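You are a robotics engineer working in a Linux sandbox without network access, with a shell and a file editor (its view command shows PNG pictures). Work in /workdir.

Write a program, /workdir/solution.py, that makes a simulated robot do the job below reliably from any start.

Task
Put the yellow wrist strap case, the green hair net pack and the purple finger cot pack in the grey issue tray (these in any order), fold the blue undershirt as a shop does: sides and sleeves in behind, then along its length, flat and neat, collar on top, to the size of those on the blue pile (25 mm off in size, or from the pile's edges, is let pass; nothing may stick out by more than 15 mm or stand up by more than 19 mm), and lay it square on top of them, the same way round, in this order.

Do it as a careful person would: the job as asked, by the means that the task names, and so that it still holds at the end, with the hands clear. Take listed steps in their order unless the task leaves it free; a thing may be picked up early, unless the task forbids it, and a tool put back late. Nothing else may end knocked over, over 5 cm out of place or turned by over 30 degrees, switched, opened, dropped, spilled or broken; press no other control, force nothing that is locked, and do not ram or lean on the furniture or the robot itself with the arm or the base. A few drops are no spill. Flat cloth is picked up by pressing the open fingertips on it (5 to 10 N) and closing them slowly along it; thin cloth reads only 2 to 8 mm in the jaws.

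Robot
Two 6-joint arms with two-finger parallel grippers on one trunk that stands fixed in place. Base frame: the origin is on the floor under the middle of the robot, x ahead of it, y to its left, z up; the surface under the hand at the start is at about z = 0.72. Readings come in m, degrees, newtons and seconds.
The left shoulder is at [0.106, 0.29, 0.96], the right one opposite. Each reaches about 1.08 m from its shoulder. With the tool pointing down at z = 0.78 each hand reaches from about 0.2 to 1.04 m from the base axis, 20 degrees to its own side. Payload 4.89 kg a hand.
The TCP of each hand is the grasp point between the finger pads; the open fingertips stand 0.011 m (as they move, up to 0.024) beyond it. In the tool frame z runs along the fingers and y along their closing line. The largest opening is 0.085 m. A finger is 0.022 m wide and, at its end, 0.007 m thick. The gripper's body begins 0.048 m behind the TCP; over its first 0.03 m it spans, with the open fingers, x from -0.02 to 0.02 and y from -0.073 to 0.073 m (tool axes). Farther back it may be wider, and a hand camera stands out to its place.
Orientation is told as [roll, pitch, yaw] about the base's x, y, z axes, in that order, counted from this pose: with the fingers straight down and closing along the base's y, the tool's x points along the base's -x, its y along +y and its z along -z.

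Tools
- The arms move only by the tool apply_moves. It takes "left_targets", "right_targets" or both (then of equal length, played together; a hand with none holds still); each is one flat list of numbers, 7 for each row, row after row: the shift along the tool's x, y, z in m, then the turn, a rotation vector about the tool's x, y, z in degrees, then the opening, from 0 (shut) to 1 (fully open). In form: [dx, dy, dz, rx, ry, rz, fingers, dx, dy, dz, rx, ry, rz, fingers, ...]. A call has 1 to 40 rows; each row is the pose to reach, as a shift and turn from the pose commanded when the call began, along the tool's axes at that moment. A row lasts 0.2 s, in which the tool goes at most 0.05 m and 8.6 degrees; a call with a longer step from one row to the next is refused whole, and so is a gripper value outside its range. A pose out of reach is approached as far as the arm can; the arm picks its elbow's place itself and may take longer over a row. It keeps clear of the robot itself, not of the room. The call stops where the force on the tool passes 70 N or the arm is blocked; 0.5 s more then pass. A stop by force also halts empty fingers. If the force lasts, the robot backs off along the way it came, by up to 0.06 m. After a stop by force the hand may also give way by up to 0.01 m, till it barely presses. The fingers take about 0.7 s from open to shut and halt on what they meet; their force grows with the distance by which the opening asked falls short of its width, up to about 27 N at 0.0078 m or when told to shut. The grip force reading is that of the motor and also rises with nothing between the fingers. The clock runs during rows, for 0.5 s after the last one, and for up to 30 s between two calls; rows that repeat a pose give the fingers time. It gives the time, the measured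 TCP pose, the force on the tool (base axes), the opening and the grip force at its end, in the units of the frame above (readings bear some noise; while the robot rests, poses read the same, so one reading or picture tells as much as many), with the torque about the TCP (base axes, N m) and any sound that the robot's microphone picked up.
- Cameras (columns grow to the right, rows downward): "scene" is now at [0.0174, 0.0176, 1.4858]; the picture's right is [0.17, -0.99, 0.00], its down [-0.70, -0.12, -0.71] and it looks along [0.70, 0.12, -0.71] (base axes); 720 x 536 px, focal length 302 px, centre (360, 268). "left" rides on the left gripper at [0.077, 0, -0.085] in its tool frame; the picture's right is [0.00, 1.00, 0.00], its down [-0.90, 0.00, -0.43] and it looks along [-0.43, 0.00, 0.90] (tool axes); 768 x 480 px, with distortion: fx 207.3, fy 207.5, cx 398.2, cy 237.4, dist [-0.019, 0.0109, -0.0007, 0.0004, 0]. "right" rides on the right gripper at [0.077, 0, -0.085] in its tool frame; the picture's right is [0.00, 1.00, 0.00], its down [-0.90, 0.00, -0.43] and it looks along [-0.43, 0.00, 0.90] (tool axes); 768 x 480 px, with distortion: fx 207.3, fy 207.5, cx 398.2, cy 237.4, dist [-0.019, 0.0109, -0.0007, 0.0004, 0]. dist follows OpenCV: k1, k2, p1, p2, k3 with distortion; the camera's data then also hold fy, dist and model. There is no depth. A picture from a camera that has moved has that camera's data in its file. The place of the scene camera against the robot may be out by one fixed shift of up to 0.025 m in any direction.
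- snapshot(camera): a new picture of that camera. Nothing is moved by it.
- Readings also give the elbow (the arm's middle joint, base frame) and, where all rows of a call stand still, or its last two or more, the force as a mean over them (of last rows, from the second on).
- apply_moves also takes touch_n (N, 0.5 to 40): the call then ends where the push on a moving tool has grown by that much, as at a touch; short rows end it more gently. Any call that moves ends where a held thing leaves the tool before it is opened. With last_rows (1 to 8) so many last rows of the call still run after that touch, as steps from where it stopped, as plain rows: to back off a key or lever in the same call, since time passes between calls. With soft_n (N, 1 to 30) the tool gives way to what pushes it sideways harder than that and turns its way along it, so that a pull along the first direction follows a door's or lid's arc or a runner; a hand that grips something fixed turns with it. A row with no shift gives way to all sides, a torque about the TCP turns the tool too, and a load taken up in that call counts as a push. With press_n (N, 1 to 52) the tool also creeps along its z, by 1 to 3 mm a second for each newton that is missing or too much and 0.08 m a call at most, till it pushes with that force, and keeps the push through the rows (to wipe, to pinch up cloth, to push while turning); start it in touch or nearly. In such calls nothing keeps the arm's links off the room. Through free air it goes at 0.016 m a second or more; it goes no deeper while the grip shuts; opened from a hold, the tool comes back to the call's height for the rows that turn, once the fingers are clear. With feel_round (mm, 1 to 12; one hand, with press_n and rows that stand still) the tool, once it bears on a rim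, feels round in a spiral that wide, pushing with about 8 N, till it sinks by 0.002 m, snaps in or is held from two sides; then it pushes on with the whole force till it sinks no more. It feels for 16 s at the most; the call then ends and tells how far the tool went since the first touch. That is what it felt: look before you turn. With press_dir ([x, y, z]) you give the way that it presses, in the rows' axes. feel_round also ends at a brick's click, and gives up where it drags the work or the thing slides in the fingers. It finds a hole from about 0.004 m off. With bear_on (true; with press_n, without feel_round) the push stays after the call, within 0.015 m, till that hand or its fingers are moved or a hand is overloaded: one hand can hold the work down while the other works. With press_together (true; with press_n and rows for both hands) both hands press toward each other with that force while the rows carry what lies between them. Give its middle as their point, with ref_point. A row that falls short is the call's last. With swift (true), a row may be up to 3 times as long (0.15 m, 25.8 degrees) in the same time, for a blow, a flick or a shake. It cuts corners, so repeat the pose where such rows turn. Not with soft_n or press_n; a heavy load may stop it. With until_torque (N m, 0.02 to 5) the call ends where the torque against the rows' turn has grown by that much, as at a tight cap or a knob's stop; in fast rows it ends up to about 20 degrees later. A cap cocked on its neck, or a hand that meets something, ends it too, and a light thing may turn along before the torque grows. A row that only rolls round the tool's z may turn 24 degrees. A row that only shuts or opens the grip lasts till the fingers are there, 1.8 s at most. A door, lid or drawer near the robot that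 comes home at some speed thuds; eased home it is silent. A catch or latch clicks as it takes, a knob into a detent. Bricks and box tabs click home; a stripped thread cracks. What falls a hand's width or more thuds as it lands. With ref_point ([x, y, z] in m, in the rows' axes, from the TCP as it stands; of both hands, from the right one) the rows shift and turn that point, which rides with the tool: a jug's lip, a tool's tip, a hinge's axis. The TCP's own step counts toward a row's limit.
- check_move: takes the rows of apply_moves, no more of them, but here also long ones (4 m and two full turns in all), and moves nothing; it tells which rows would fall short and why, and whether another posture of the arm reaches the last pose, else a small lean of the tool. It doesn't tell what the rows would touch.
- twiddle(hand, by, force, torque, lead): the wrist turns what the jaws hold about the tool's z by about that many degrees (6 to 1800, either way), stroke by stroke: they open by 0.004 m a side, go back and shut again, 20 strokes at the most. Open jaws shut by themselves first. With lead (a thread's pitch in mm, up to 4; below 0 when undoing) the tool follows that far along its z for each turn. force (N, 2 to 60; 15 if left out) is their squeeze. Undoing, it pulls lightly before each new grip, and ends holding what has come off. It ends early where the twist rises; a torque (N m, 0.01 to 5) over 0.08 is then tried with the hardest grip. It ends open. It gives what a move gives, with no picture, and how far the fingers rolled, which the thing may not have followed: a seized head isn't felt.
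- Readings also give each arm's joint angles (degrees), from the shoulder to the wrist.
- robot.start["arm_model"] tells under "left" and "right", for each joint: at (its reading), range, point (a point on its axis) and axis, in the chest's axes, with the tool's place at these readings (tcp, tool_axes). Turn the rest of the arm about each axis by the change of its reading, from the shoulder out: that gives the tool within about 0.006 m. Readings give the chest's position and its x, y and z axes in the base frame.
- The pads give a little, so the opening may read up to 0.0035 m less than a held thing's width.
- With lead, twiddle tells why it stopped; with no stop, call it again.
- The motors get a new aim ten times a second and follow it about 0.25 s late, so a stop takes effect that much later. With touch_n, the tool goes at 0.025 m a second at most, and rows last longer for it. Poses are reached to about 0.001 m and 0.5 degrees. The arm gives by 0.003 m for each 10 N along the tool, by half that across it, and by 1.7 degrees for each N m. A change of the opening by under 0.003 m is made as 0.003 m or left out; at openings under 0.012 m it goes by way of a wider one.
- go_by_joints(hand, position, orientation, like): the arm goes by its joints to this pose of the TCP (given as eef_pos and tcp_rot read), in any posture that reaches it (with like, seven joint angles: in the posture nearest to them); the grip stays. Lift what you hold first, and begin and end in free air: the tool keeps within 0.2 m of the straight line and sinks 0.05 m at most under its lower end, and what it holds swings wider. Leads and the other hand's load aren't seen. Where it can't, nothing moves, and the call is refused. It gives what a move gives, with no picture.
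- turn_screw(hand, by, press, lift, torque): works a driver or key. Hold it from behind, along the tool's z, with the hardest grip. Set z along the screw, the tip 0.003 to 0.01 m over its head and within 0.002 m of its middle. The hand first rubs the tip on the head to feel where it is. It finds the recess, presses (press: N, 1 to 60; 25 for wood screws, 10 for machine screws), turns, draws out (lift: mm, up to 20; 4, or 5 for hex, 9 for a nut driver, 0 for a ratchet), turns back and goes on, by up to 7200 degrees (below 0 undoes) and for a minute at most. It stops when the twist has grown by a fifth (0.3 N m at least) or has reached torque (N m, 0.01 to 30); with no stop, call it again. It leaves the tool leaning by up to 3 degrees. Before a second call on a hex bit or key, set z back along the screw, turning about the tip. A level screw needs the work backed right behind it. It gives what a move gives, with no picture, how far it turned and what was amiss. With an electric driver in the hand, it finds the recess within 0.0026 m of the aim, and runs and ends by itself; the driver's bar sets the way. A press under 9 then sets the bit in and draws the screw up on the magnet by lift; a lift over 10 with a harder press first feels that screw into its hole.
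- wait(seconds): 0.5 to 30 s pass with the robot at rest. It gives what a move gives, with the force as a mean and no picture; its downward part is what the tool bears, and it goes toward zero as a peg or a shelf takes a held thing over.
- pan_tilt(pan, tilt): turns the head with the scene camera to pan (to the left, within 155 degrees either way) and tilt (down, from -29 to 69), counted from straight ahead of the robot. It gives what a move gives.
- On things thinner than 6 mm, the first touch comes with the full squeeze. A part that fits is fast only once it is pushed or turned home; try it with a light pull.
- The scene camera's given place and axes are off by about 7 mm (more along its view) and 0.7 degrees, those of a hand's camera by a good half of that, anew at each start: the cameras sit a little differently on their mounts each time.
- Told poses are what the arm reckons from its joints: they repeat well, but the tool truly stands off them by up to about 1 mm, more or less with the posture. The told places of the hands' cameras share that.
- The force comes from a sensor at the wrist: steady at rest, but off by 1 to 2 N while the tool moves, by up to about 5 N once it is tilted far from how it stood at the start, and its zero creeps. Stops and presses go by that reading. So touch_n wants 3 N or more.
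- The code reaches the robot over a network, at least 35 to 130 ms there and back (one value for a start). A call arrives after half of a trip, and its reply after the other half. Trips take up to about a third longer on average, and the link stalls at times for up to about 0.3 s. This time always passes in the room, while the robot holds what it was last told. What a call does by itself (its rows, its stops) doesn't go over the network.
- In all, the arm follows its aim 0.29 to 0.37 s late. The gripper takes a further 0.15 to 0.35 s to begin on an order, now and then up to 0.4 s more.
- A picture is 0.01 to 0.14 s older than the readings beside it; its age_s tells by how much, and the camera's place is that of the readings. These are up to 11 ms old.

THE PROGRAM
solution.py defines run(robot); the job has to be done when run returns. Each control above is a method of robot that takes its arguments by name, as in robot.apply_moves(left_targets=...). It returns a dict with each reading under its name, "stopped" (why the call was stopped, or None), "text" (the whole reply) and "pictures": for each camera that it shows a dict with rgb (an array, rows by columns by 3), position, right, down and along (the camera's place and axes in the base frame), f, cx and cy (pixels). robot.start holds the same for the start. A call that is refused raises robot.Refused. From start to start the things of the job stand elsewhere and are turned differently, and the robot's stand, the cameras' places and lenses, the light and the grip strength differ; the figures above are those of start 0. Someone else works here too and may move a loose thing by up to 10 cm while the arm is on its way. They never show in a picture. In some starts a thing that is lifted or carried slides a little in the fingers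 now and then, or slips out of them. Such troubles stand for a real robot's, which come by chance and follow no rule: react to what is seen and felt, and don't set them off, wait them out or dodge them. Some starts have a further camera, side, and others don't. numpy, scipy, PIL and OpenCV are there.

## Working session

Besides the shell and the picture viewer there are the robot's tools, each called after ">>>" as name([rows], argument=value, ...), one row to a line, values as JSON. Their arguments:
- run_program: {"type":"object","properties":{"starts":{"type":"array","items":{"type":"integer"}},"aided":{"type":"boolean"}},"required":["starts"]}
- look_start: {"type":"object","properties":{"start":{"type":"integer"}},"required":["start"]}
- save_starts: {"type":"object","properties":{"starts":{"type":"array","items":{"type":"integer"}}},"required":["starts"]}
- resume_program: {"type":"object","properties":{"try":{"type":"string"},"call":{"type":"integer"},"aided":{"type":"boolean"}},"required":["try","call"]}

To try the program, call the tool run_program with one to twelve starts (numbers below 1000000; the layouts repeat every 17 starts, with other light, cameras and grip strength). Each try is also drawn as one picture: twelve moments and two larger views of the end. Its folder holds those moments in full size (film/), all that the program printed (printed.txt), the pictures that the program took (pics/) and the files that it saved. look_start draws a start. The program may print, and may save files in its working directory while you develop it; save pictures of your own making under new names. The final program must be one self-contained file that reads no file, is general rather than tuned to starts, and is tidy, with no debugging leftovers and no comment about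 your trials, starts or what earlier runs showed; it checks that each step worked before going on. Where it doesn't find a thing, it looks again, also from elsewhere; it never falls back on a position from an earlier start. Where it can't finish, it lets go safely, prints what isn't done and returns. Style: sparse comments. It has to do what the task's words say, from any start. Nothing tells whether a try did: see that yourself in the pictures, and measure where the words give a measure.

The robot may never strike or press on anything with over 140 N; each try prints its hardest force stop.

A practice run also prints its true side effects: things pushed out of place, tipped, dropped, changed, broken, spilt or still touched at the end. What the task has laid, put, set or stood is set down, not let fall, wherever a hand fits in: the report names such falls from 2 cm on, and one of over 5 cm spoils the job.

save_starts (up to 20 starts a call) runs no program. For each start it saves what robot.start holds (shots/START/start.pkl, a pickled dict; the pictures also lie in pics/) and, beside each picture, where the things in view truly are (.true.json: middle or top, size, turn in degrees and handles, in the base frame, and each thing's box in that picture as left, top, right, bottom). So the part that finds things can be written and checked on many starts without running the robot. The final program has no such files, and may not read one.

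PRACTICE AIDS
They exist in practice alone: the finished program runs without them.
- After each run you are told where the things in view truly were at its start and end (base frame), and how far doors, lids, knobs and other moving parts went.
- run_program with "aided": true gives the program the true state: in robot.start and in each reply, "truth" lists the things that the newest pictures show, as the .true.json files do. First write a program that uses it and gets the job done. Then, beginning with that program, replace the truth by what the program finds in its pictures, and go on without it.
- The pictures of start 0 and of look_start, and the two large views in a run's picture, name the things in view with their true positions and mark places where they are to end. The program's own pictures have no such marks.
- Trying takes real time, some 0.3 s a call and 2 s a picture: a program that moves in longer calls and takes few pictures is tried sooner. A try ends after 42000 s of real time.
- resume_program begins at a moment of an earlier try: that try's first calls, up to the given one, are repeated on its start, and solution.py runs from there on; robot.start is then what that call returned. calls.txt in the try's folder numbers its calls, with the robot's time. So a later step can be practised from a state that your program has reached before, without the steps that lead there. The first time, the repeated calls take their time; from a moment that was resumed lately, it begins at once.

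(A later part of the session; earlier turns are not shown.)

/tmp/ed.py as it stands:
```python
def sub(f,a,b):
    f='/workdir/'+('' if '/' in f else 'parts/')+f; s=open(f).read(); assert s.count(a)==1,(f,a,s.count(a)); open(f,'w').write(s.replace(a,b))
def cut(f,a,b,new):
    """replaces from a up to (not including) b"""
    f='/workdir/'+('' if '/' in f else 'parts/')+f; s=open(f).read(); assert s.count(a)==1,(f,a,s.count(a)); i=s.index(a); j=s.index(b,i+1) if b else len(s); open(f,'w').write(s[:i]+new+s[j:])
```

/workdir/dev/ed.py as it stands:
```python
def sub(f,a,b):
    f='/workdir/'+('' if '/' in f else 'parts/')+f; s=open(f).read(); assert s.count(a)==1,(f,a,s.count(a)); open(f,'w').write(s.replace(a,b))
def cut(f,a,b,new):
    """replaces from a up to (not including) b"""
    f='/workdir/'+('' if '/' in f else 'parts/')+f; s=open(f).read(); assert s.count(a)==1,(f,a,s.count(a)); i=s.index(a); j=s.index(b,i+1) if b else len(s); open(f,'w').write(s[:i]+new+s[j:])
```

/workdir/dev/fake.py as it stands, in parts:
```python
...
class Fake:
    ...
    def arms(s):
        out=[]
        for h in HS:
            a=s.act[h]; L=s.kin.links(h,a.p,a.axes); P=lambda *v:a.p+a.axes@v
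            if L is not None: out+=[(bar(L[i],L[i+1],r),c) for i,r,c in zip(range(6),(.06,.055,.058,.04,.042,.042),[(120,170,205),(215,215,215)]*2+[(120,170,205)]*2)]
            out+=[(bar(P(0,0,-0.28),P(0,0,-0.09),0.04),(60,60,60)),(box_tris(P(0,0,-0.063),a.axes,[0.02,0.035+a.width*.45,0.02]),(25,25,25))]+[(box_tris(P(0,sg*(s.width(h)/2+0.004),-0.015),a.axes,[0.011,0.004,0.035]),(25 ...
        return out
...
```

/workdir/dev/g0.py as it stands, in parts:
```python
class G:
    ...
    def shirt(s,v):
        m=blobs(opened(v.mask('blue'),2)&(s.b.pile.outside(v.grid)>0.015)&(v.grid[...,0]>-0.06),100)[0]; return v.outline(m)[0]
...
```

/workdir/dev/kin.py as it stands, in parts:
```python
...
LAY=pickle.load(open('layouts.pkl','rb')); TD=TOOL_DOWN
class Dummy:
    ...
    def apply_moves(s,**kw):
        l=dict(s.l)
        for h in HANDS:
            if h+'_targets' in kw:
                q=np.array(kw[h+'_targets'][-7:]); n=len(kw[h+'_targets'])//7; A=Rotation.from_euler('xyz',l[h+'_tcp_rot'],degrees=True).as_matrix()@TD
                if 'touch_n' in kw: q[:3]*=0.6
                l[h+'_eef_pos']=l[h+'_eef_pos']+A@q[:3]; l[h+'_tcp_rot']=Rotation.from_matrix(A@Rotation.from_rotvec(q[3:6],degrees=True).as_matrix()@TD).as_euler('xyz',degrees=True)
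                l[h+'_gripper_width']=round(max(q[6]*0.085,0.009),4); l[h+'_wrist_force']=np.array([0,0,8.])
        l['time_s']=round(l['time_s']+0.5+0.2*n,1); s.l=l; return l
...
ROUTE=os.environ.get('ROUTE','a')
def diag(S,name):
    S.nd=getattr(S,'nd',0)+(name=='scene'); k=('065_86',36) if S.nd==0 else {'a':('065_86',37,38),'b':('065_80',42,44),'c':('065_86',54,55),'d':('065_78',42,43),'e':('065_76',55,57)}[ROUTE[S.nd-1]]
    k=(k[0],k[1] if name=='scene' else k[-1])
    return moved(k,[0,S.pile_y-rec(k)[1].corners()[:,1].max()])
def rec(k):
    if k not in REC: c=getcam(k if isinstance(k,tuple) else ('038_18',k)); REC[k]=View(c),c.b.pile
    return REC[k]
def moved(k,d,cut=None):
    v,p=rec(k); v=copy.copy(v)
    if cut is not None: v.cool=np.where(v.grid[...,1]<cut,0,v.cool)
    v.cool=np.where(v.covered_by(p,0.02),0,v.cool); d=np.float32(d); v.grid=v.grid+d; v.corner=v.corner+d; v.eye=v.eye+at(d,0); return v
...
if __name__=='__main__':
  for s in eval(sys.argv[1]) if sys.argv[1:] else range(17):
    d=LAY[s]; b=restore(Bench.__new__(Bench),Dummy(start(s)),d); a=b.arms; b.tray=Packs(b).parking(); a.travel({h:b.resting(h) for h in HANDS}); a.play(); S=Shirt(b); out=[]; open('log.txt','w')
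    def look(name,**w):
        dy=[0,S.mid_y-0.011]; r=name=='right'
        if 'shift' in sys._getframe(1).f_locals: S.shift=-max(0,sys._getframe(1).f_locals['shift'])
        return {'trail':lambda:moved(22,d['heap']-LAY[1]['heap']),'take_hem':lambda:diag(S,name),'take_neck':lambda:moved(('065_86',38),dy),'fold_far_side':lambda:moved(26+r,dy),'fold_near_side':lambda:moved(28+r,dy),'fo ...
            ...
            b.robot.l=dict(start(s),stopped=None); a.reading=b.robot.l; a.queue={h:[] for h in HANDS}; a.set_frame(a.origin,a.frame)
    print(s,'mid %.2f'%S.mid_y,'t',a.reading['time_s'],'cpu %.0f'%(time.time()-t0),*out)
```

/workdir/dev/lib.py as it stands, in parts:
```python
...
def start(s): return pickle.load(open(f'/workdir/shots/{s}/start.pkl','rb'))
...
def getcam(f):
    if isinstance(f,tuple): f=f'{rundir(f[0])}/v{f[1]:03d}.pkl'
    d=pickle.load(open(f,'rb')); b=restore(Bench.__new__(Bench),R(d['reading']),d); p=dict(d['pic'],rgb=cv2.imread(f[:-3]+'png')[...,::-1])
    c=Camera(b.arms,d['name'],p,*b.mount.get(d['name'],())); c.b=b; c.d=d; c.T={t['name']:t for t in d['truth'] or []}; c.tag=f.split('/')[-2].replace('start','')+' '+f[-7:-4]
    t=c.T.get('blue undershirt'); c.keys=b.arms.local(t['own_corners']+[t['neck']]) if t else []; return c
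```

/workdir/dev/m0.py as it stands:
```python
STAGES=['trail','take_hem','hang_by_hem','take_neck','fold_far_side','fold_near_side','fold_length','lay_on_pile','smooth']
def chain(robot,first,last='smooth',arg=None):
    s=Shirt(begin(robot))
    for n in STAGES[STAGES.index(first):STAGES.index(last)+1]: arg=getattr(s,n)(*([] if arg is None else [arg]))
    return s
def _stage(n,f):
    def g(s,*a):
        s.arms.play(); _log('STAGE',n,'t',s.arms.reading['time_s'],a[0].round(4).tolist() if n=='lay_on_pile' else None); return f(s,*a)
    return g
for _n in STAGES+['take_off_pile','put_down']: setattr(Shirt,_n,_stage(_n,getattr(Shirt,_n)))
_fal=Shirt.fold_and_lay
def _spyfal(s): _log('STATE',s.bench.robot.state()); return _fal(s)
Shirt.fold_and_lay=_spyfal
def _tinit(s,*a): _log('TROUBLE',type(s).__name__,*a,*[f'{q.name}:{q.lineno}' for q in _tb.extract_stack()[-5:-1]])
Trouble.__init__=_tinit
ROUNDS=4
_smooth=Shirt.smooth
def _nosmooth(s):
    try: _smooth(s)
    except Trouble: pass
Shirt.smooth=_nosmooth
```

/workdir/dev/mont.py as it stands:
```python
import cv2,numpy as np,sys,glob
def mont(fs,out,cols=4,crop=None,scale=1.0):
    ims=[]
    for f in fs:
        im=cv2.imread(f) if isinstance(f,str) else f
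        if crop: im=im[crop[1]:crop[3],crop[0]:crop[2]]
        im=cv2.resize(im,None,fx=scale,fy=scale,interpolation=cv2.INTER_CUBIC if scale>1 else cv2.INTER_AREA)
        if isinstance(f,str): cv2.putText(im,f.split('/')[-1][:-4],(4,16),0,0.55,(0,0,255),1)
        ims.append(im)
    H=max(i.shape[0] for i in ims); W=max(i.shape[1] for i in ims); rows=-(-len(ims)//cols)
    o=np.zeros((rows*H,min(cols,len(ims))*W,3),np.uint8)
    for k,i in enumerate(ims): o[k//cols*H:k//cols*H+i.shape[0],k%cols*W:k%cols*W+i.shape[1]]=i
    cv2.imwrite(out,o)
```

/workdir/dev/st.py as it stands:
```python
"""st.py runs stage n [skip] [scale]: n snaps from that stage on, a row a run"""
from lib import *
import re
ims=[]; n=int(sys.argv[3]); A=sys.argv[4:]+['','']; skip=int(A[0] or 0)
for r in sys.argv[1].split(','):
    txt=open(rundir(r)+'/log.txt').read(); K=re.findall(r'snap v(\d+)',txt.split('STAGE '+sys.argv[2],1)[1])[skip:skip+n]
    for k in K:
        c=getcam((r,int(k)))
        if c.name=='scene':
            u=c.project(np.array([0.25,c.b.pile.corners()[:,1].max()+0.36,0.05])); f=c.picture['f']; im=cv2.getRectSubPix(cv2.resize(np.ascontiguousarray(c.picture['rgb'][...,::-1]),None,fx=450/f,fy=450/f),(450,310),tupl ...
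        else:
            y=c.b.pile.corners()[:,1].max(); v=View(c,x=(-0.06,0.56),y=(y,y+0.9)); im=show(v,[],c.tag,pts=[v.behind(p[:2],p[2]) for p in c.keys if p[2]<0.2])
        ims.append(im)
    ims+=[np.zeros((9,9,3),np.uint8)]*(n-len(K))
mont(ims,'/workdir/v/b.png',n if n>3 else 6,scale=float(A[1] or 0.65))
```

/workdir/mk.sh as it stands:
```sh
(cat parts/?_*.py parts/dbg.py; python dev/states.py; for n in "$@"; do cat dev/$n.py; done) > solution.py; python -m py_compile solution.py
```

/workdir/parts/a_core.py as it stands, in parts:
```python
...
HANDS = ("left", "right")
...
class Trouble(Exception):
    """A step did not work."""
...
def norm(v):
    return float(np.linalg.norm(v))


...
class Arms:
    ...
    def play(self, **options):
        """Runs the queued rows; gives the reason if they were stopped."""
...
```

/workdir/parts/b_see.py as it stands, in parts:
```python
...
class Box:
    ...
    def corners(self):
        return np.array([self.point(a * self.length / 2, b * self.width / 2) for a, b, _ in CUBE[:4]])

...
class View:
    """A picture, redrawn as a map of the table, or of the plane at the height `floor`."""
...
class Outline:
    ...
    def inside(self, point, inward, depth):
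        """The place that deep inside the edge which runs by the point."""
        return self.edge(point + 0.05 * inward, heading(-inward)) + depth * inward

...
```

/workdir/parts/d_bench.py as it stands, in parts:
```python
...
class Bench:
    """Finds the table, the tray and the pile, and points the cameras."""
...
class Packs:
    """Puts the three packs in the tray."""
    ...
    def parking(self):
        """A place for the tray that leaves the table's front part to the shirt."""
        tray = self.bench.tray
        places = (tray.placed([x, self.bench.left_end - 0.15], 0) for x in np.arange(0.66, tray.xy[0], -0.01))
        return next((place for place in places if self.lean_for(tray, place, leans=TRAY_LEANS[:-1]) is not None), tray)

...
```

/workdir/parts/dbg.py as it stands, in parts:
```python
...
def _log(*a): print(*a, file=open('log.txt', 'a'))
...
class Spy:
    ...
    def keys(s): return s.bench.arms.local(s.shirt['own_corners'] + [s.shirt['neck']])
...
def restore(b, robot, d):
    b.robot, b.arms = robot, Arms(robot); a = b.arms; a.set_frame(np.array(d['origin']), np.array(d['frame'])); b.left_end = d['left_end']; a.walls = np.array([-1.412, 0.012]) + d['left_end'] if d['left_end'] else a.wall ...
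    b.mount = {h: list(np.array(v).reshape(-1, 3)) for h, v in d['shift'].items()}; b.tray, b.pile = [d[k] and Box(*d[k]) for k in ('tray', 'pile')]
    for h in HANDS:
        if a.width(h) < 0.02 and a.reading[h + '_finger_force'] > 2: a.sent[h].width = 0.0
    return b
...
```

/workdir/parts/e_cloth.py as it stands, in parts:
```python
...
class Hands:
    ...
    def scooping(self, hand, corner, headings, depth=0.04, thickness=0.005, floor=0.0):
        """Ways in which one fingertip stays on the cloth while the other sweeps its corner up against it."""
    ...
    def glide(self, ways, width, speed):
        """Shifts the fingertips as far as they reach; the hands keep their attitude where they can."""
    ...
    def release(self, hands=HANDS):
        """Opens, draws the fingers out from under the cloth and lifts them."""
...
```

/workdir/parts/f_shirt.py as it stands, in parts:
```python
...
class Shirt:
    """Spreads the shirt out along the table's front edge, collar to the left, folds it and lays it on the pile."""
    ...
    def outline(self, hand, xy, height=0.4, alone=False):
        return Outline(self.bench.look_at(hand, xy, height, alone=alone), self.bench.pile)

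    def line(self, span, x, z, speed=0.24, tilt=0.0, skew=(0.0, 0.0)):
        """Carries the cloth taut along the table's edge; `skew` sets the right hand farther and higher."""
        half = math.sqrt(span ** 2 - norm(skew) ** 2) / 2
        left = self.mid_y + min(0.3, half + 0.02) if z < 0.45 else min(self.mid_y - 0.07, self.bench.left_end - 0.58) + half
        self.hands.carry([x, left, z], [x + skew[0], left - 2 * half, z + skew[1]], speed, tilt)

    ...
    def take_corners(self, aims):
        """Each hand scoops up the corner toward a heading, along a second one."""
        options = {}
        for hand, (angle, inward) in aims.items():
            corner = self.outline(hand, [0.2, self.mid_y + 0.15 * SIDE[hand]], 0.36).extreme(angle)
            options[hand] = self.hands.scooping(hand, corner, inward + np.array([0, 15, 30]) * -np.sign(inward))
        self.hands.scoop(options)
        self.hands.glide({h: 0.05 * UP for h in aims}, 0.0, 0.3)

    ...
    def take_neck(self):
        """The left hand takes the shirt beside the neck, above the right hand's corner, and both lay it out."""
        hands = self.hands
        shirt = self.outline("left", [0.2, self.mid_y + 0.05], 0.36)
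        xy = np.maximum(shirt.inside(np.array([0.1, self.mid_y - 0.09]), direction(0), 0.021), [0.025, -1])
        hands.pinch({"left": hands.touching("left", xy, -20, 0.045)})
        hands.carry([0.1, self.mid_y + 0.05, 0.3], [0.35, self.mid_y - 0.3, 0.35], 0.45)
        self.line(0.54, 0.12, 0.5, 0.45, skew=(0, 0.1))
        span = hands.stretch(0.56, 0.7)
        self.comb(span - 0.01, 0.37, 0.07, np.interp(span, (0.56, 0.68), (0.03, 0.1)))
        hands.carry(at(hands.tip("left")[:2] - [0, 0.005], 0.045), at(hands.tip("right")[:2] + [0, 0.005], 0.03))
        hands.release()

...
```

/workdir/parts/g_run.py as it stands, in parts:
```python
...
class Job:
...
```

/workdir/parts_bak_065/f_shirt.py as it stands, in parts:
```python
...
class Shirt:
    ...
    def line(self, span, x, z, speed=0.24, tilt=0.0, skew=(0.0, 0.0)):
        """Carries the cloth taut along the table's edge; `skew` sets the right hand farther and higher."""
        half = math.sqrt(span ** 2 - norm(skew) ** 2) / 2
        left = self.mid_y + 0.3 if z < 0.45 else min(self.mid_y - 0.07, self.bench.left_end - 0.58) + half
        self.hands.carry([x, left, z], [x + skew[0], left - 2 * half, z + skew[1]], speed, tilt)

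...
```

```bash
cd /workdir/dev && python - <<'E'
from ed import *
sub('f_shirt.py','''left = self.mid_y + min(0.3, half + 0.02) if z < 0.45''','''left = self.mid_y + 0.3 if z < 0.45''')
sub('f_shirt.py','''[0.2, self.mid_y + 0.05], 0.36)
        xy = np.maximum(shirt.inside(np.array([0.1, self.mid_y - 0.09])''','''[0.2, self.mid_y + 0.1], 0.36)
        xy = np.maximum(shirt.inside(np.array([0.1, self.mid_y - 0.01])''')
sub('dev/kin.py',"if 'touch_n' in kw: q[:3]*=0.6","if 'touch_n' in kw: q[:3]*=0.2 if globals().get('n')=='hang_by_hem' else 0.6")
sub('dev/kin.py',"return moved(k,[0,S.pile_y-rec(k)[1].corners()[:,1].max()])","return moved(k,[0,S.mid_y-rec(k)[2]])")
sub('dev/kin.py',"REC[k]=View(c),c.b.pile","REC[k]=View(c),c.b.pile,Shirt(c.b).mid_y")
sub('dev/kin.py',"v,p=rec(k);","v,p,_=rec(k);")
sub('dev/kin.py',"    print(s,'mid %.2f'%S.mid_y,'t',a.reading['time_s'],'cpu %.0f'%(time.time()-t0),*out)","""    for o in out: ERR.setdefault(str(o[1:3]),[o[3][:170]]).append(s)
  for k,v in ERR.items(): print(ROUTE,k,*v)""")
sub('dev/kin.py',"REC={}","REC={}; ERR={}")
sub('dev/kin.py',"else range(17):","else [*range(13),15,16]:")
E
(ROUTE=ea LAST=4 python kin.py; ROUTE=b LAST=4 python kin.py ) > /tmp/k1 2>&1 & (mkdir -p /tmp/kk; cp kin.py lib.py mont.py layouts.pkl m0.py /tmp/kk; cd /tmp/kk; ROUTE=dc LAST=4 python kin.py > /tmp/k2 2>&1); wait; cat /tmp/k1 /tmp/k2 | cut -c1-400
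```

```text
ea (['take_hem:111', 'attempt', 'take_corners'], 'the left hand cannot get at the corner at [0.')  2 9
b (['take_hem:116', 'attempt', 'take_corners'], 'the right hand cannot get at the corner at [0')  2
```

```bash
cd /workdir/dev && cat > t1.py <<'E'
from kin import *
for s in (2,9,6,0):
    d=LAY[s]; b=restore(Bench.__new__(Bench),Dummy(start(s)),d); a=b.arms; b.tray=Packs(b).parking(); S=Shirt(b); out=[]
    for h,inw in (('left',-70),('left',-38),('left',-10),('left',20),('right',-10),('right',-40),('right',20)):
        for x in (0.05,0.15):
            for y in np.arange(0.4,0,-0.01):
                try: S.hands.scooping(h,np.array([x,S.mid_y+y]),[inw]); break
                except Trouble: pass
            out.append('%s%d:%.2f'%(h[0],inw,y))
    print(s,'%.2f %.2f'%(b.left_end-S.mid_y,S.mid_y),*out)
import re
for d in sorted(glob.glob('/workdir/runs/06[45]_*')):
    t=open(d+'/log.txt').read().split('STAGE trail',1)[-1]; k=re.findall(r'snap v(\d+) scene',t)[0]; c=getcam(f'{d}/v{k}.pkl')
    if len(c.keys): print((100*(c.keys[:2,:2]-[0,Shirt(c.b).mid_y])).round().astype(int).ravel(),end=' ')
E
python t1.py
```

```text
2 0.44 0.18 l-70:0.22 l-70:0.20 l-38:0.29 l-38:0.27 l-10:0.35 l-10:0.33 l20:0.35 l20:0.35 r-10:0.24 r-10:0.16 r-40:0.21 r-40:0.15 r20:0.21 r20:0.12
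9 0.45 0.13 l-70:0.21 l-70:0.19 l-38:0.27 l-38:0.27 l-10:0.34 l-10:0.33 l20:0.35 l20:0.34 r-10:0.32 r-10:0.25 r-40:0.29 r-40:0.23 r20:0.29 r20:0.21
6 0.48 0.14 l-70:0.26 l-70:0.25 l-38:0.28 l-38:0.33 l-10:0.35 l-10:0.38 l20:0.40 l20:0.39 r-10:0.33 r-10:0.27 r-40:0.29 r-40:0.25 r20:0.31 r20:0.24
0 0.49 0.08 l-70:0.24 l-70:0.23 l-38:0.31 l-38:0.30 l-10:0.37 l-10:0.37 l20:0.39 l20:0.38 r-10:0.33 r-10:0.25 r-40:0.31 r-40:0.24 r20:0.30 r20:0.21
[ 13  31   5 -15] [ 13  32   6 -15] [ 14  33   5 -11] [ 13  31   5 -15] [ 13  32   6 -15] [ 12  34   4 -10] [ 13  32   5 -15] [ 13  32   6 -15] [ 14  33   5 -14] [ 12  31   7 -16] [ 14  31   6 -15] [ 12  30   7 -17] [ 13  33   5 -14] [ 13  32   6 -15] [ 26   1  42 -33] [ 13  31   6 -16] [ 14  32   6 -15] [ 13  31   5 -12] [ 14  34   6 -13] [ 13  32   5 -15] [ 14  33   4 -13] [ 13  32   7 -15] [ 14  33   4 -13] [ 14  32   6 -11] 
```

```bash
cd /workdir/dev && python - <<'E'
from ed import *
sub('f_shirt.py','inward + np.array([0, 15, 30]) * -np.sign(inward))','inward - np.arange(0, 50, 15) * np.sign(inward))')
open('m3.py','w').write('''
ROUNDS=2
def PEEK(s): s.arms.play(); s.bench.look('scene')
_tn=Shirt.take_neck
def _stopneck(s):
    mode=int(s.bench.robot.start['left_eef_pos'][0]*1e4)%3; _log('INJECT',mode); first=not hasattr(s,'done'); s.done=1
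    if mode and first:
        def rel(*a):
            del s.hands.release
            if a: return s.hands.release(*a)
            PEEK(s); s.hands.release([HANDS[mode-1]]); s.hands.glide({HANDS[2-mode]:np.array([-0.1,0,0.2])},0.0,0.4); s.arms.play(); raise Trouble('injected')
        s.hands.release=rel
    _tn(s); s.outline("left", [0.24, s.mid_y + 0.1]); raise Trouble('injected')
Shirt.take_neck=_stopneck
Job.move_tray=lambda s,place,f=Job.move_tray: None if s.packs.home is place else f(s,place)
''')
E
cd .. && sh mk.sh m0 m3 m1
```

```text
(no output)
```

>>> run_program(starts=[76,77,78,79,80,83,84,85,86,87,88,89], aided=true)

```text
start 76: the program ran to its end; ended at 315 s after 156 calls; force stops 0; side effects: none; picture: runs/066_start76/film.png
truly, at the start (base frame, m): yellow wrist strap case middle [0.714, 0.339, 0.733], turned -96.0 degrees; tray top [0.895, 0.359, 0.724], turned -63.0 degrees; green hair net pack middle [0.543, 0.3, 0.735], turned -89.0 degrees; purple finger cot pack middle [0.606, 0.347, 0.735], turned -81.0 degrees; blue undershirt middle [0.774, -0.074, 0.759], its own corners (two of the hem, then the upper outer ends) [[0.648, -0.032, 0.722], [0.727, -0.055, 0.722], [0.762, -0.143, 0.721], [0.693, 0.046, 0.721]], the middle of its top edge [0.895, -0.082, 0.722], 14% lying open
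truly, at the end (base frame, m): yellow wrist strap case middle [1.075, 0.479, 0.737], turned -180.0 degrees; tray top [1.118, 0.474, 0.724], turned -90.0 degrees; green hair net pack middle [1.166, 0.502, 0.739], turned -180.0 degrees; purple finger cot pack middle [1.164, 0.445, 0.739], turned -179.0 degrees; blue undershirt middle [0.745, 0.096, 0.726], its own corners (two of the hem, then the upper outer ends) [[0.91, -0.283, 0.746], [0.551, -0.242, 0.733], [0.446, 0.301, 0.719], [0.71, 0.171, 0.731]], the middle of its top edge [0.813, 0.414, 0.722], 71% lying open; folded blue undershirt middle [0.82, -0.48, 0.769], turned -108.0 degrees; folded blue undershirt middle [0.833, -0.481, 0.749], turned -107.0 degrees; folded blue undershirt middle [0.829, -0.471, 0.729], turned -109.0 degrees
wall 08:01:05
Starting the shirt over: injected.
Not done: the undershirt folded and laid on the pile (injected).

start 77: the program ran to its end; ended at 335 s after 169 calls; force stops 0; side effects: none; picture: runs/066_start77/film.png
truly, at the start (base frame, m): yellow wrist strap case middle [0.703, 0.246, 0.733], turned -116.0 degrees; tray top [0.9, 0.335, 0.724], turned -62.0 degrees; green hair net pack middle [0.685, 0.383, 0.735], turned 86.0 degrees; purple finger cot pack middle [0.594, 0.346, 0.735], turned -98.0 degrees; blue undershirt middle [0.772, -0.112, 0.759], its own corners (two of the hem, then the upper outer ends) [[0.667, -0.03, 0.722], [0.734, -0.079, 0.722], [0.738, -0.172, 0.721], [0.734, 0.029, 0.721]], the middle of its top edge [0.883, -0.159, 0.722], 14% lying open; grey issue tray middle [0.9, 0.335, 0.737], turned -62.0 degrees; folded blue undershirt middle [0.823, -0.472, 0.769], turned -106.0 degrees
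truly, at the end (base frame, m): yellow wrist strap case middle [1.127, 0.434, 0.737], turned -180.0 degrees; tray top [1.17, 0.428, 0.724], turned -90.0 degrees; green hair net pack middle [1.22, 0.454, 0.739], turned 1.0 degrees; purple finger cot pack middle [1.221, 0.395, 0.739], turned 179.0 degrees; blue undershirt middle [0.814, 0.101, 0.726], its own corners (two of the hem, then the upper outer ends) [[0.596, -0.197, 0.722], [1.029, -0.242, 0.737], [0.753, 0.155, 0.746], [0.56, 0.304, 0.731]], the middle of its top edge [0.914, 0.425, 0.736], 68% lying open; folded blue undershirt middle [0.823, -0.472, 0.769], turned -106.0 degrees; folded blue undershirt middle [0.837, -0.475, 0.749], turned -105.0 degrees; folded blue undershirt middle [0.832, -0.465, 0.729], turned -108.0 degrees
wall 08:01:06
Starting the shirt over: injected.
Not done: the undershirt folded and laid on the pile (injected).

start 78: the program ran to its end; ended at 307 s after 157 calls; force stops 0; side effects: none; picture: runs/066_start78/film.png
truly, at the start (base frame, m): yellow wrist strap case middle [0.671, 0.344, 0.733], turned -71.0 degrees; tray top [0.902, 0.41, 0.724], turned -55.0 degrees; green hair net pack middle [0.585, 0.375, 0.735], turned -88.0 degrees; purple finger cot pack middle [0.505, 0.423, 0.735], turned -119.0 degrees; blue undershirt middle [0.734, 0.025, 0.759], its own corners (two of the hem, then the upper outer ends) [[0.602, 0.029, 0.722], [0.684, 0.029, 0.722], [0.743, -0.043, 0.721], [0.621, 0.116, 0.721]], the middle of its top edge [0.852, 0.054, 0.722], 14% lying open
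truly, at the end (base frame, m): yellow wrist strap case middle [1.064, 0.48, 0.737], turned -179.0 degrees; tray top [1.114, 0.474, 0.724], turned -89.0 degrees; green hair net pack middle [1.16, 0.504, 0.739], turned -178.0 degrees; purple finger cot pack middle [1.163, 0.445, 0.739], turned -179.0 degrees; blue undershirt middle [0.756, -0.01, 0.727], its own corners (two of the hem, then the upper outer ends) [[0.538, -0.309, 0.724], [0.934, -0.362, 0.769], [0.707, 0.042, 0.739], [0.497, 0.198, 0.736]], the middle of its top edge [0.86, 0.314, 0.735], 65% lying open; folded blue undershirt middle [0.756, -0.56, 0.769], turned -83.0 degrees; folded blue undershirt middle [0.771, -0.553, 0.749], turned -82.0 degrees; folded blue undershirt middle [0.764, -0.547, 0.729], turned -84.0 degrees
wall 08:01:01
Starting the shirt over: injected.
Not done: the undershirt folded and laid on the pile (injected).

start 79: the program ran to its end; ended at 224 s after 129 calls; force stops 0; side effects: none; picture: runs/066_start79/film.png
truly, at the start (base frame, m): yellow wrist strap case middle [0.625, 0.294, 0.733], turned -65.0 degrees; tray top [0.951, 0.354, 0.724], turned -81.0 degrees; green hair net pack middle [0.63, 0.433, 0.735], turned -50.0 degrees; purple finger cot pack middle [0.541, 0.42, 0.735], turned -71.0 degrees; blue undershirt middle [0.734, 0.011, 0.759], its own corners (two of the hem, then the upper outer ends) [[0.641, 0.105, 0.722], [0.701, 0.048, 0.722], [0.693, -0.045, 0.721], [0.716, 0.155, 0.721]], the middle of its top edge [0.839, -0.051, 0.722], 14% lying open
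truly, at the end (base frame, m): yellow wrist strap case middle [1.068, 0.477, 0.737], turned 3.0 degrees; tray top [1.114, 0.474, 0.724], turned -90.0 degrees; green hair net pack middle [1.159, 0.501, 0.739], turned -179.0 degrees; purple finger cot pack middle [1.168, 0.437, 0.739], turned 178.0 degrees; blue undershirt middle [0.642, -0.011, 0.745], its own corners (two of the hem, then the upper outer ends) [[0.754, -0.257, 0.732], [0.681, -0.119, 0.761], [0.592, 0.07, 0.721], [0.731, -0.018, 0.728]], the middle of its top edge [0.618, 0.069, 0.793], 21% lying open; folded blue undershirt middle [0.794, -0.428, 0.769], turned -72.0 degrees; folded blue undershirt middle [0.806, -0.43, 0.749], turned -71.0 degrees; folded blue undershirt middle [0.799, -0.424, 0.729], turned -74.0 degrees
wall 08:00:51
Starting the shirt over: injected.
Not done: the undershirt folded and laid on the pile (a move was stopped).

start 80: the program ran to its end; ended at 324 s after 156 calls; force stops 0; side effects: none; picture: runs/066_start80/film.png
truly, at the start (base frame, m): yellow wrist strap case middle [0.635, 0.245, 0.733], turned -89.0 degrees; tray top [0.882, 0.333, 0.724], turned -93.0 degrees; green hair net pack middle [0.697, 0.378, 0.735], turned -113.0 degrees; purple finger cot pack middle [0.566, 0.371, 0.735], turned -94.0 degrees; blue undershirt middle [0.706, -0.133, 0.759], its own corners (two of the hem, then the upper outer ends) [[0.585, -0.077, 0.722], [0.661, -0.109, 0.722], [0.686, -0.199, 0.721], [0.638, -0.004, 0.721]], the middle of its top edge [0.825, -0.153, 0.722], 14% lying open
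truly, at the end (base frame, m): yellow wrist strap case middle [1.117, 0.427, 0.737], turned 0.0 degrees; tray top [1.162, 0.423, 0.724], turned -90.0 degrees; green hair net pack middle [1.209, 0.447, 0.739], turned 180.0 degrees; purple finger cot pack middle [1.211, 0.387, 0.739], turned 178.0 degrees; blue undershirt middle [0.801, 0.012, 0.727], its own corners (two of the hem, then the upper outer ends) [[0.58, -0.281, 0.722], [0.973, -0.326, 0.759], [0.745, 0.063, 0.745], [0.543, 0.217, 0.739]], the middle of its top edge [0.904, 0.34, 0.733], 67% lying open; folded blue undershirt middle [0.799, -0.564, 0.769], turned -71.0 degrees; folded blue undershirt middle [0.811, -0.569, 0.749], turned -70.0 degrees; folded blue undershirt middle [0.804, -0.563, 0.729], turned -72.0 degrees
wall 08:00:50
Starting the shirt over: injected.
Not done: the undershirt folded and laid on the pile (injected).

start 83: the program ran to its end; ended at 358 s after 176 calls; force stops 0; side effects: none; picture: runs/066_start83/film.png
truly, at the start (base frame, m): yellow wrist strap case middle [0.69, 0.404, 0.733], turned -72.0 degrees; tray top [0.873, 0.376, 0.724], turned -58.0 degrees; green hair net pack middle [0.598, 0.462, 0.735], turned -67.0 degrees; purple finger cot pack middle [0.52, 0.413, 0.735], turned -98.0 degrees; blue undershirt middle [0.755, -0.012, 0.759], its own corners (two of the hem, then the upper outer ends) [[0.623, -0.008, 0.722], [0.705, -0.008, 0.722], [0.764, -0.081, 0.721], [0.642, 0.079, 0.721]], the middle of its top edge [0.873, 0.017, 0.722], 14% lying open
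truly, at the end (base frame, m): yellow wrist strap case middle [1.056, 0.529, 0.737], turned -173.0 degrees; tray top [1.116, 0.527, 0.724], turned -89.0 degrees; green hair net pack middle [1.151, 0.559, 0.739], turned -176.0 degrees; purple finger cot pack middle [1.163, 0.493, 0.739], turned 178.0 degrees; blue undershirt middle [0.745, 0.201, 0.726], its own corners (two of the hem, then the upper outer ends) [[0.932, -0.169, 0.752], [0.551, -0.124, 0.731], [0.45, 0.403, 0.728], [0.702, 0.277, 0.731]], the middle of its top edge [0.816, 0.513, 0.722], 70% lying open; folded blue undershirt middle [0.743, -0.378, 0.769], turned -76.0 degrees; folded blue undershirt middle [0.757, -0.377, 0.749], turned -75.0 degrees; folded blue undershirt middle [0.75, -0.371, 0.729], turned -78.0 degrees
wall 08:00:51
Starting the shirt over: injected.
Not done: the undershirt folded and laid on the pile (injected).

start 84: the program ran to its end; ended at 293 s after 148 calls; force stops 0; side effects: none; picture: runs/066_start84/film.png
truly, at the start (base frame, m): yellow wrist strap case middle [0.709, 0.5, 0.733], turned -106.0 degrees; tray top [0.838, 0.361, 0.724], turned -88.0 degrees; green hair net pack middle [0.561, 0.348, 0.735], turned -64.0 degrees; purple finger cot pack middle [0.597, 0.506, 0.735], turned -28.0 degrees; blue undershirt middle [0.753, 0.071, 0.759], its own corners (two of the hem, then the upper outer ends) [[0.625, 0.107, 0.722], [0.705, 0.087, 0.722], [0.744, 0.002, 0.721], [0.666, 0.187, 0.721]], the middle of its top edge [0.874, 0.069, 0.722], 14% lying open
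truly, at the end (base frame, m): yellow wrist strap case middle [1.072, 0.534, 0.737], turned -179.0 degrees; tray top [1.119, 0.528, 0.724], turned -90.0 degrees; green hair net pack middle [1.165, 0.555, 0.739], turned 1.0 degrees; purple finger cot pack middle [1.166, 0.496, 0.739], turned -2.0 degrees; blue undershirt middle [0.636, -0.032, 0.765], its own corners (two of the hem, then the upper outer ends) [[0.671, 0.019, 0.766], [0.655, -0.133, 0.725], [0.586, 0.074, 0.728], [0.593, 0.012, 0.755]], the middle of its top edge [0.677, -0.07, 0.723], 11% lying open; folded blue undershirt middle [0.817, -0.348, 0.769], turned -105.0 degrees; folded blue undershirt middle [0.831, -0.353, 0.749], turned -104.0 degrees; folded blue undershirt middle [0.826, -0.343, 0.729], turned -107.0 degrees
wall 08:00:51
Starting the shirt over: injected.
Not done: the undershirt folded and laid on the pile (the hem does not come to lie free).

start 85: the program ran to its end; ended at 316 s after 168 calls; force stops 0; side effects: none; picture: runs/066_start85/film.png
truly, at the start (base frame, m): yellow wrist strap case middle [0.855, 0.353, 0.733], turned -100.0 degrees; tray top [1.048, 0.251, 0.724], turned -70.0 degrees; green hair net pack middle [0.752, 0.376, 0.735], turned -115.0 degrees; purple finger cot pack middle [0.655, 0.399, 0.735], turned -97.0 degrees; blue undershirt middle [0.743, -0.088, 0.759], its own corners (two of the hem, then the upper outer ends) [[0.633, -0.015, 0.722], [0.703, -0.058, 0.722], [0.714, -0.151, 0.721], [0.696, 0.049, 0.721]], the middle of its top edge [0.858, -0.127, 0.722], 14% lying open
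truly, at the end (base frame, m): yellow wrist strap case middle [1.113, 0.428, 0.737], turned -178.0 degrees; tray top [1.161, 0.423, 0.724], turned -90.0 degrees; green hair net pack middle [1.202, 0.448, 0.739], turned -180.0 degrees; purple finger cot pack middle [1.209, 0.384, 0.739], turned 175.0 degrees; blue undershirt middle [0.845, 0.069, 0.726], its own corners (two of the hem, then the upper outer ends) [[0.631, -0.193, 0.722], [1.058, -0.282, 0.751], [0.783, 0.127, 0.742], [0.581, 0.275, 0.738]], the middle of its top edge [0.944, 0.392, 0.734], 66% lying open; folded blue undershirt middle [0.889, -0.503, 0.769], turned -108.0 degrees; folded blue undershirt middle [0.902, -0.505, 0.749], turned -107.0 degrees; folded blue undershirt middle [0.897, -0.495, 0.729], turned -109.0 degrees
wall 08:01:06
Starting the shirt over: injected.
Not done: the undershirt folded and laid on the pile (injected).

start 86: the program ran to its end; ended at 349 s after 183 calls; force stops 0; side effects: none; picture: runs/066_start86/film.png
truly, at the start (base frame, m): yellow wrist strap case middle [0.779, 0.34, 0.733], turned -68.0 degrees; tray top [0.953, 0.36, 0.724], turned -101.0 degrees; green hair net pack middle [0.679, 0.245, 0.735], turned -82.0 degrees; purple finger cot pack middle [0.588, 0.374, 0.735], turned 77.0 degrees; blue undershirt middle [0.792, -0.047, 0.759], its own corners (two of the hem, then the upper outer ends) [[0.682, 0.027, 0.722], [0.752, -0.017, 0.722], [0.762, -0.11, 0.721], [0.746, 0.091, 0.721]], the middle of its top edge [0.907, -0.086, 0.722], 14% lying open
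truly, at the end (base frame, m): yellow wrist strap case middle [1.117, 0.423, 0.737], turned 4.0 degrees; tray top [1.164, 0.421, 0.724], turned -90.0 degrees; green hair net pack middle [1.21, 0.446, 0.739], turned 1.0 degrees; purple finger cot pack middle [1.214, 0.379, 0.739], turned -4.0 degrees; blue undershirt middle [0.685, -0.162, 0.748], its own corners (two of the hem, then the upper outer ends) [[0.711, -0.02, 0.728], [0.637, 0.045, 0.722], [0.76, -0.065, 0.742], [0.754, -0.284, 0.727]], the middle of its top edge [0.705, -0.217, 0.763], 23% lying open; folded blue undershirt middle [0.864, -0.526, 0.769], turned -91.0 degrees; folded blue undershirt middle [0.88, -0.526, 0.749], turned -89.0 degrees; folded blue undershirt middle [0.876, -0.523, 0.729], turned -92.0 degrees
wall 08:00:48
Starting the shirt over: injected.
Not done: the undershirt folded and laid on the pile (the hands do not hold the hem).

start 87: the program ran to its end; ended at 311 s after 165 calls; force stops 0; side effects: none; picture: runs/066_start87/film.png
truly, at the start (base frame, m): yellow wrist strap case middle [0.82, 0.256, 0.733], turned -126.0 degrees; tray top [0.928, 0.451, 0.724], turned -88.0 degrees; green hair net pack middle [0.721, 0.366, 0.735], turned -79.0 degrees; purple finger cot pack middle [0.646, 0.31, 0.735], turned -74.0 degrees; blue undershirt middle [0.804, -0.088, 0.759], its own corners (two of the hem, then the upper outer ends) [[0.696, -0.01, 0.722], [0.765, -0.056, 0.722], [0.772, -0.15, 0.721], [0.761, 0.051, 0.721]], the middle of its top edge [0.917, -0.131, 0.722], 14% lying open
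truly, at the end (base frame, m): yellow wrist strap case middle [1.119, 0.48, 0.737], turned -179.0 degrees; tray top [1.161, 0.476, 0.724], turned -89.0 degrees; green hair net pack middle [1.209, 0.502, 0.739], turned -179.0 degrees; purple finger cot pack middle [1.213, 0.444, 0.739], turned 0.0 degrees; blue undershirt middle [0.846, 0.172, 0.725], its own corners (two of the hem, then the upper outer ends) [[0.658, -0.161, 0.722], [1.085, -0.143, 0.723], [0.782, 0.24, 0.728], [0.565, 0.376, 0.731]], the middle of its top edge [0.928, 0.493, 0.728], 74% lying open; folded blue undershirt middle [0.838, -0.404, 0.769], turned -102.0 degrees; folded blue undershirt middle [0.854, -0.411, 0.749], turned -101.0 degrees; folded blue undershirt middle [0.848, -0.402, 0.729], turned -103.0 degrees
wall 08:01:03
Starting the shirt over: injected.
Not done: the undershirt folded and laid on the pile (injected).

start 88: the program ran to its end; ended at 370 s after 184 calls; force stops 0; side effects: none; picture: runs/066_start88/film.png
truly, at the start (base frame, m): yellow wrist strap case middle [0.798, 0.237, 0.733], turned -63.0 degrees; tray top [0.996, 0.285, 0.724], turned -124.0 degrees; green hair net pack middle [0.646, 0.394, 0.735], turned -94.0 degrees; purple finger cot pack middle [0.603, 0.244, 0.735], turned -105.0 degrees; blue undershirt middle [0.73, -0.16, 0.759], its own corners (two of the hem, then the upper outer ends) [[0.608, -0.109, 0.722], [0.685, -0.138, 0.722], [0.713, -0.227, 0.721], [0.658, -0.034, 0.721]], the middle of its top edge [0.85, -0.176, 0.722], 14% lying open
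truly, at the end (base frame, m): yellow wrist strap case middle [1.122, 0.427, 0.737], turned 0.0 degrees; tray top [1.168, 0.422, 0.724], turned -90.0 degrees; green hair net pack middle [1.217, 0.446, 0.739], turned 179.0 degrees; purple finger cot pack middle [1.216, 0.386, 0.739], turned 177.0 degrees; blue undershirt middle [0.815, -0.023, 0.727], its own corners (two of the hem, then the upper outer ends) [[0.589, -0.307, 0.722], [1.034, -0.378, 0.732], [0.76, 0.027, 0.759], [0.563, 0.193, 0.739]], the middle of its top edge [0.928, 0.3, 0.735], 67% lying open; folded blue undershirt middle [0.863, -0.551, 0.769], turned -88.0 degrees; folded blue undershirt middle [0.879, -0.547, 0.749], turned -87.0 degrees; folded blue undershirt middle [0.873, -0.545, 0.729], turned -90.0 degrees
wall 08:00:50
Starting the shirt over: injected.
Not done: the undershirt folded and laid on the pile (injected).

start 89: the program ran to its end; ended at 348 s after 167 calls; force stops 0; side effects: none; picture: runs/066_start89/film.png
truly, at the start (base frame, m): yellow wrist strap case middle [0.678, 0.432, 0.733], turned -84.0 degrees; tray top [0.888, 0.401, 0.724], turned -123.0 degrees; green hair net pack middle [0.568, 0.374, 0.735], turned -91.0 degrees; purple finger cot pack middle [0.488, 0.367, 0.735], turned 80.0 degrees; blue undershirt middle [0.69, -0.026, 0.759], its own corners (two of the hem, then the upper outer ends) [[0.561, 0.005, 0.722], [0.642, -0.012, 0.722], [0.684, -0.096, 0.721], [0.598, 0.086, 0.721]], the middle of its top edge [0.811, -0.023, 0.722], 14% lying open
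truly, at the end (base frame, m): yellow wrist strap case middle [1.051, 0.476, 0.737], turned 0.0 degrees; tray top [1.103, 0.472, 0.724], turned -90.0 degrees; green hair net pack middle [1.145, 0.498, 0.739], turned 0.0 degrees; purple finger cot pack middle [1.149, 0.436, 0.739], turned 177.0 degrees; blue undershirt middle [0.753, 0.063, 0.724], its own corners (two of the hem, then the upper outer ends) [[0.915, -0.318, 0.73], [0.538, -0.255, 0.736], [0.467, 0.282, 0.729], [0.683, 0.128, 0.733]], the middle of its top edge [0.837, 0.374, 0.722], 74% lying open; folded blue undershirt middle [0.786, -0.487, 0.769], turned -92.0 degrees; folded blue undershirt middle [0.803, -0.488, 0.749], turned -91.0 degrees; folded blue undershirt middle [0.797, -0.486, 0.729], turned -93.0 degrees
wall 08:01:05
Starting the shirt over: injected.
Not done: the undershirt folded and laid on the pile (injected).
```

```bash
cd /workdir/dev && python - <<'E'
from ed import *
sub('dev/st.py',"n if n>3 else 6,","int(__import__('os').environ.get('COLS',n if n>3 else 6)),")
E
R=066_76,066_77,066_78,066_79,066_80,066_83,066_84,066_85,066_86,066_87,066_88,066_89; python st.py $R hang_by_hem 3 0 0.68
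```

```text
(no output)
```

View /workdir/v/b.png

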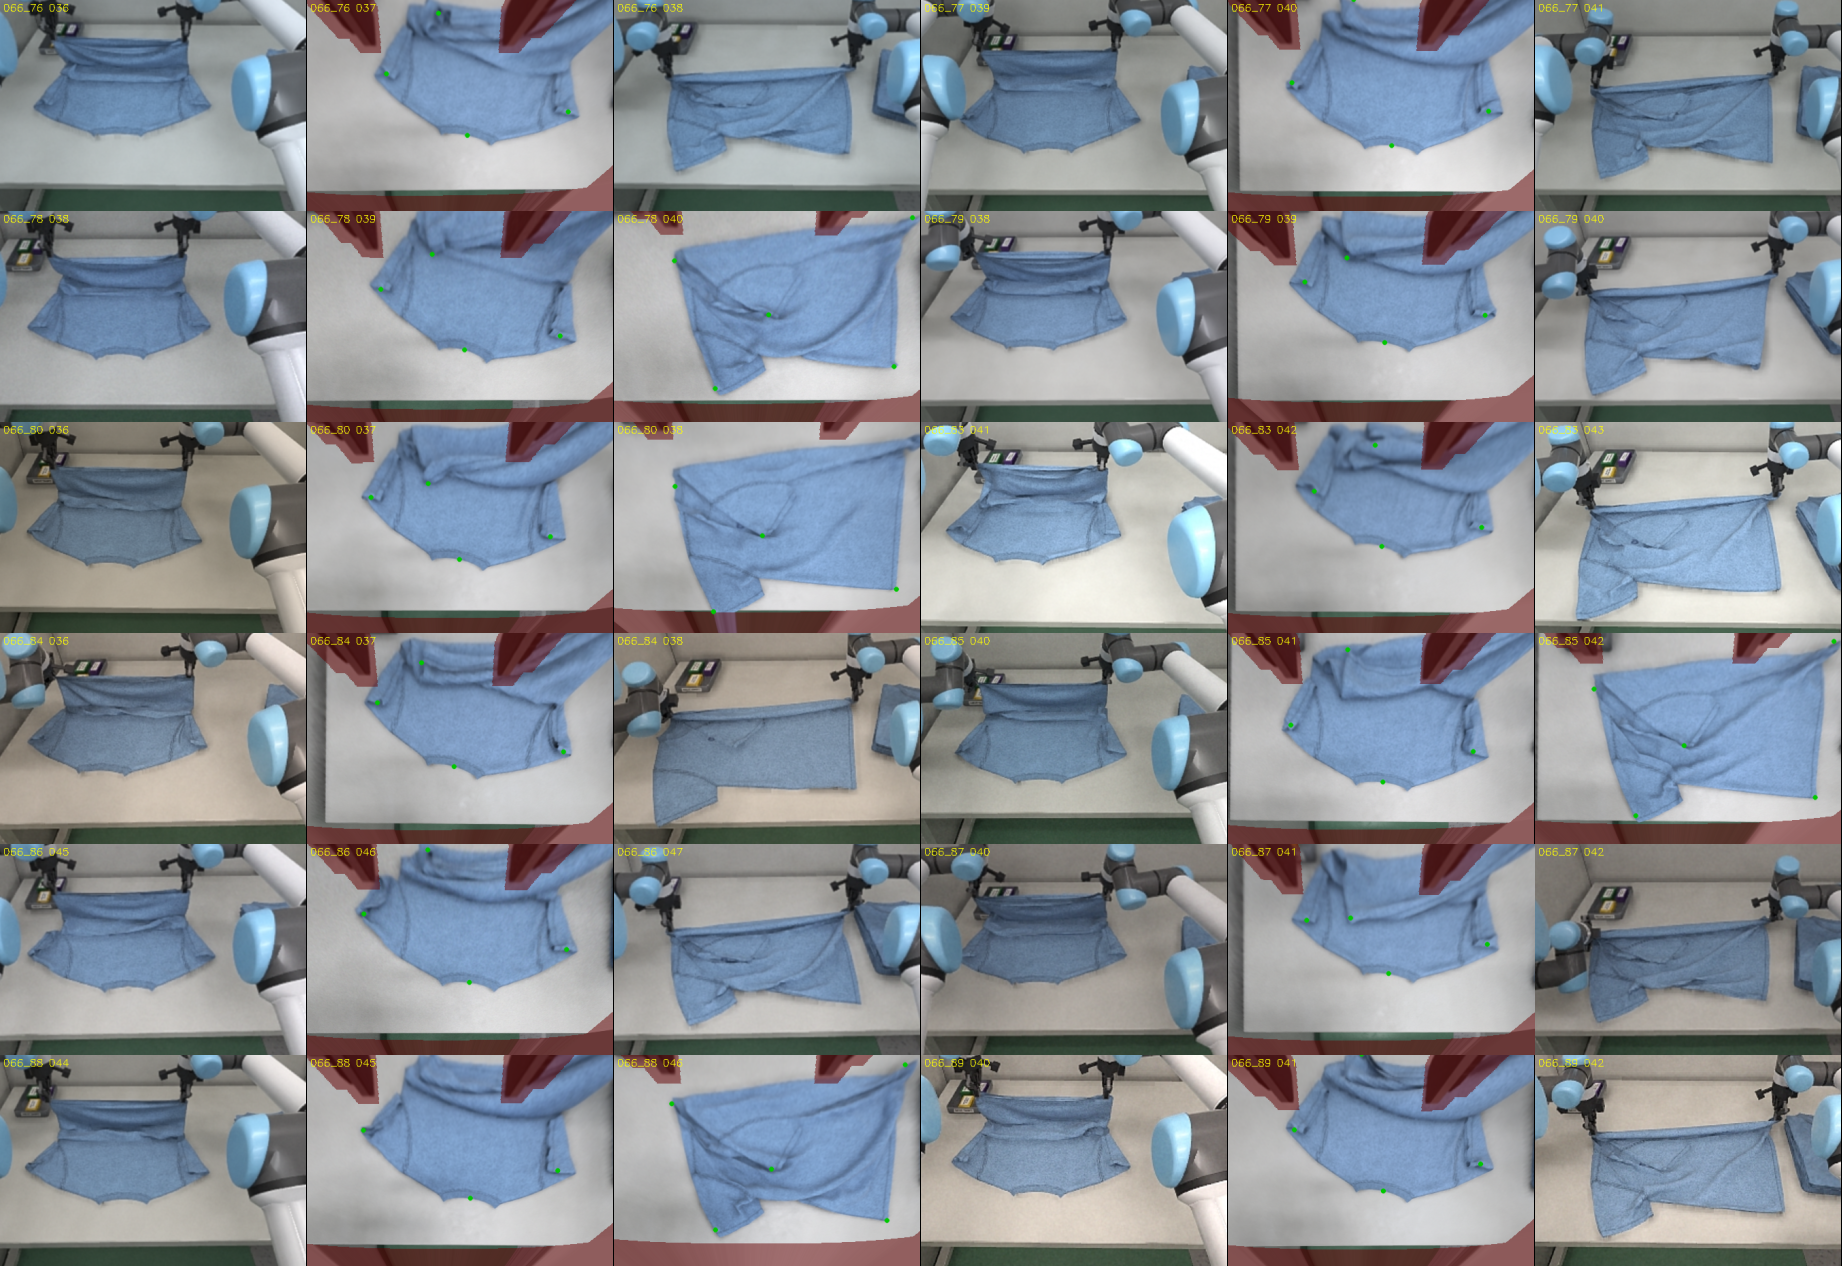

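```bash
cd /workdir/dev && cat > seq.py <<'E'
"""seq.py batch: stages, holds and troubles"""
from lib import *
import re
NM=['H','H','S','S','N']; AB=dict(trail='\n  T',take_hem='',hang_by_hem='HH',take_neck='NK',fold_far_side='FAR',fold_near_side='NEAR',fold_length='LEN',lay_on_pile='LAY',smooth='SM',put_down='PD',take_off_pile='OFF')
for d in sorted(glob.glob(f'/workdir/runs/{sys.argv[1]}_*'),key=lambda d:int(d.split('start')[1])):
    out=[d.split('start')[1]]; st=None
    for l in open(d+'/log.txt'):
        if l.startswith('STAGE'): st=l.split()[1]; out.append(AB.get(st,st))
        if l.startswith(('INJECT','FAIL')): out.append(l.strip()[:200])
        if l.startswith('TROUBLE') and 'Missed' not in l: out.append('!'+re.sub(r' \S+:\d+','',l[16:].strip())+'@'+re.findall(r'(\S+):\d+',l)[-2])
        m=re.match(r'  snap v(\d+) scene',l)
        if m and st in('take_hem','hang_by_hem'):
            c=getcam(f'{d}/v{m.group(1)}.pkl'); a=c.b.arms; E=[np.linalg.norm(c.keys-q.p-0.02*q.axes[:,2],axis=1) for q in map(a.measured,HANDS) if len(c.keys)]
            out.append('-'.join('%s%d'%(NM[e.argmin()],e.min()*100) for e in E))
    print(*out,l[:24].strip())
E
python seq.py 066 | tr -d '\n' | sed -E 's/\] [0-9]+( \|)?l?/]\n/g; s/!injected@[a-z_]+//g'; python rd.py 066_84,066_86,066_79 1 1 7 0.6
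```

```text
76   T  S2-S2 HH H0-H0 INJECT 2 NK  PD   T  H3-S1 S1-S2 HH H0-H0 INJECT 2 NK  PD #107 [3810s t=314.5]
77   T  S2-S2 HH H0-H0 INJECT 1 NK  PD   T  S2-H0 S2-S2 HH H0-H0 INJECT 1 NK  PD #117 [3949s t=334.4]
78   T  S13-S1 HH H1-H0 INJECT 0 NK  PD   T  S2-H6 S1-S1 HH H1-H0 INJECT 0 NK  PD #106 [3558s t=306.8]
79   T  S2-S0 HH H1-H1 INJECT 2 NK  PD   T !a move was stopped@drape PD #87 [1916s t=223.9]
80   T  S2-S1 HH H0-H0 INJECT 0 NK  PD   T  S2-H5 S2-S1 HH H1-H1 INJECT 0 NK  PD #107 [3850s t=324.1]
83   T  S10-H2 S9-S1 HH H2-H1 INJECT 2 NK  PD   T  H6-S2 S1-S1 HH H0-H0 INJECT 2 NK  PD #122 [4200s t=358.2]
84   T  S3-S1 HH H0-H0 INJECT 2 NK  PD   T  H2-S11 S2-S10 S2-H18 !the hem does not come to lie free@g PD #101 [3781s t=293.2]
85   T  S1-S2 HH H0-H0 INJECT 0 NK  PD   T  S1-H5 S1-S0 HH H1-H0 INJECT 0 NK  PD #115 [3938s t=316.3]
86   T  S1-S1 HH H1-H0 INJECT 2 NK  PD   T  H11-S2 H10-S0 H10-N14 HH !the hands do not hold the hem@g PD #127 [3971s t=348.8]
87   T  S1-S2 HH H0-H0 INJECT 1 NK  PD   T  N2-H1 HH H3-H1 INJECT 1 NK  PD #115 [3480s t=310.6]
88   T  S2-S1 HH H0-H0 INJECT 0 NK  PD   T  S1-H0 S1-S2 HH H1-H0 INJECT 0 NK  PD #127 [3851s t=370.3]
89   T  S4-S1 HH H0-H0 INJECT 2 NK  PD   T  H7-S2 S1-S2 HH H0-H0 INJECT 2 NK  PD #114 [3979s t=347.6]
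```

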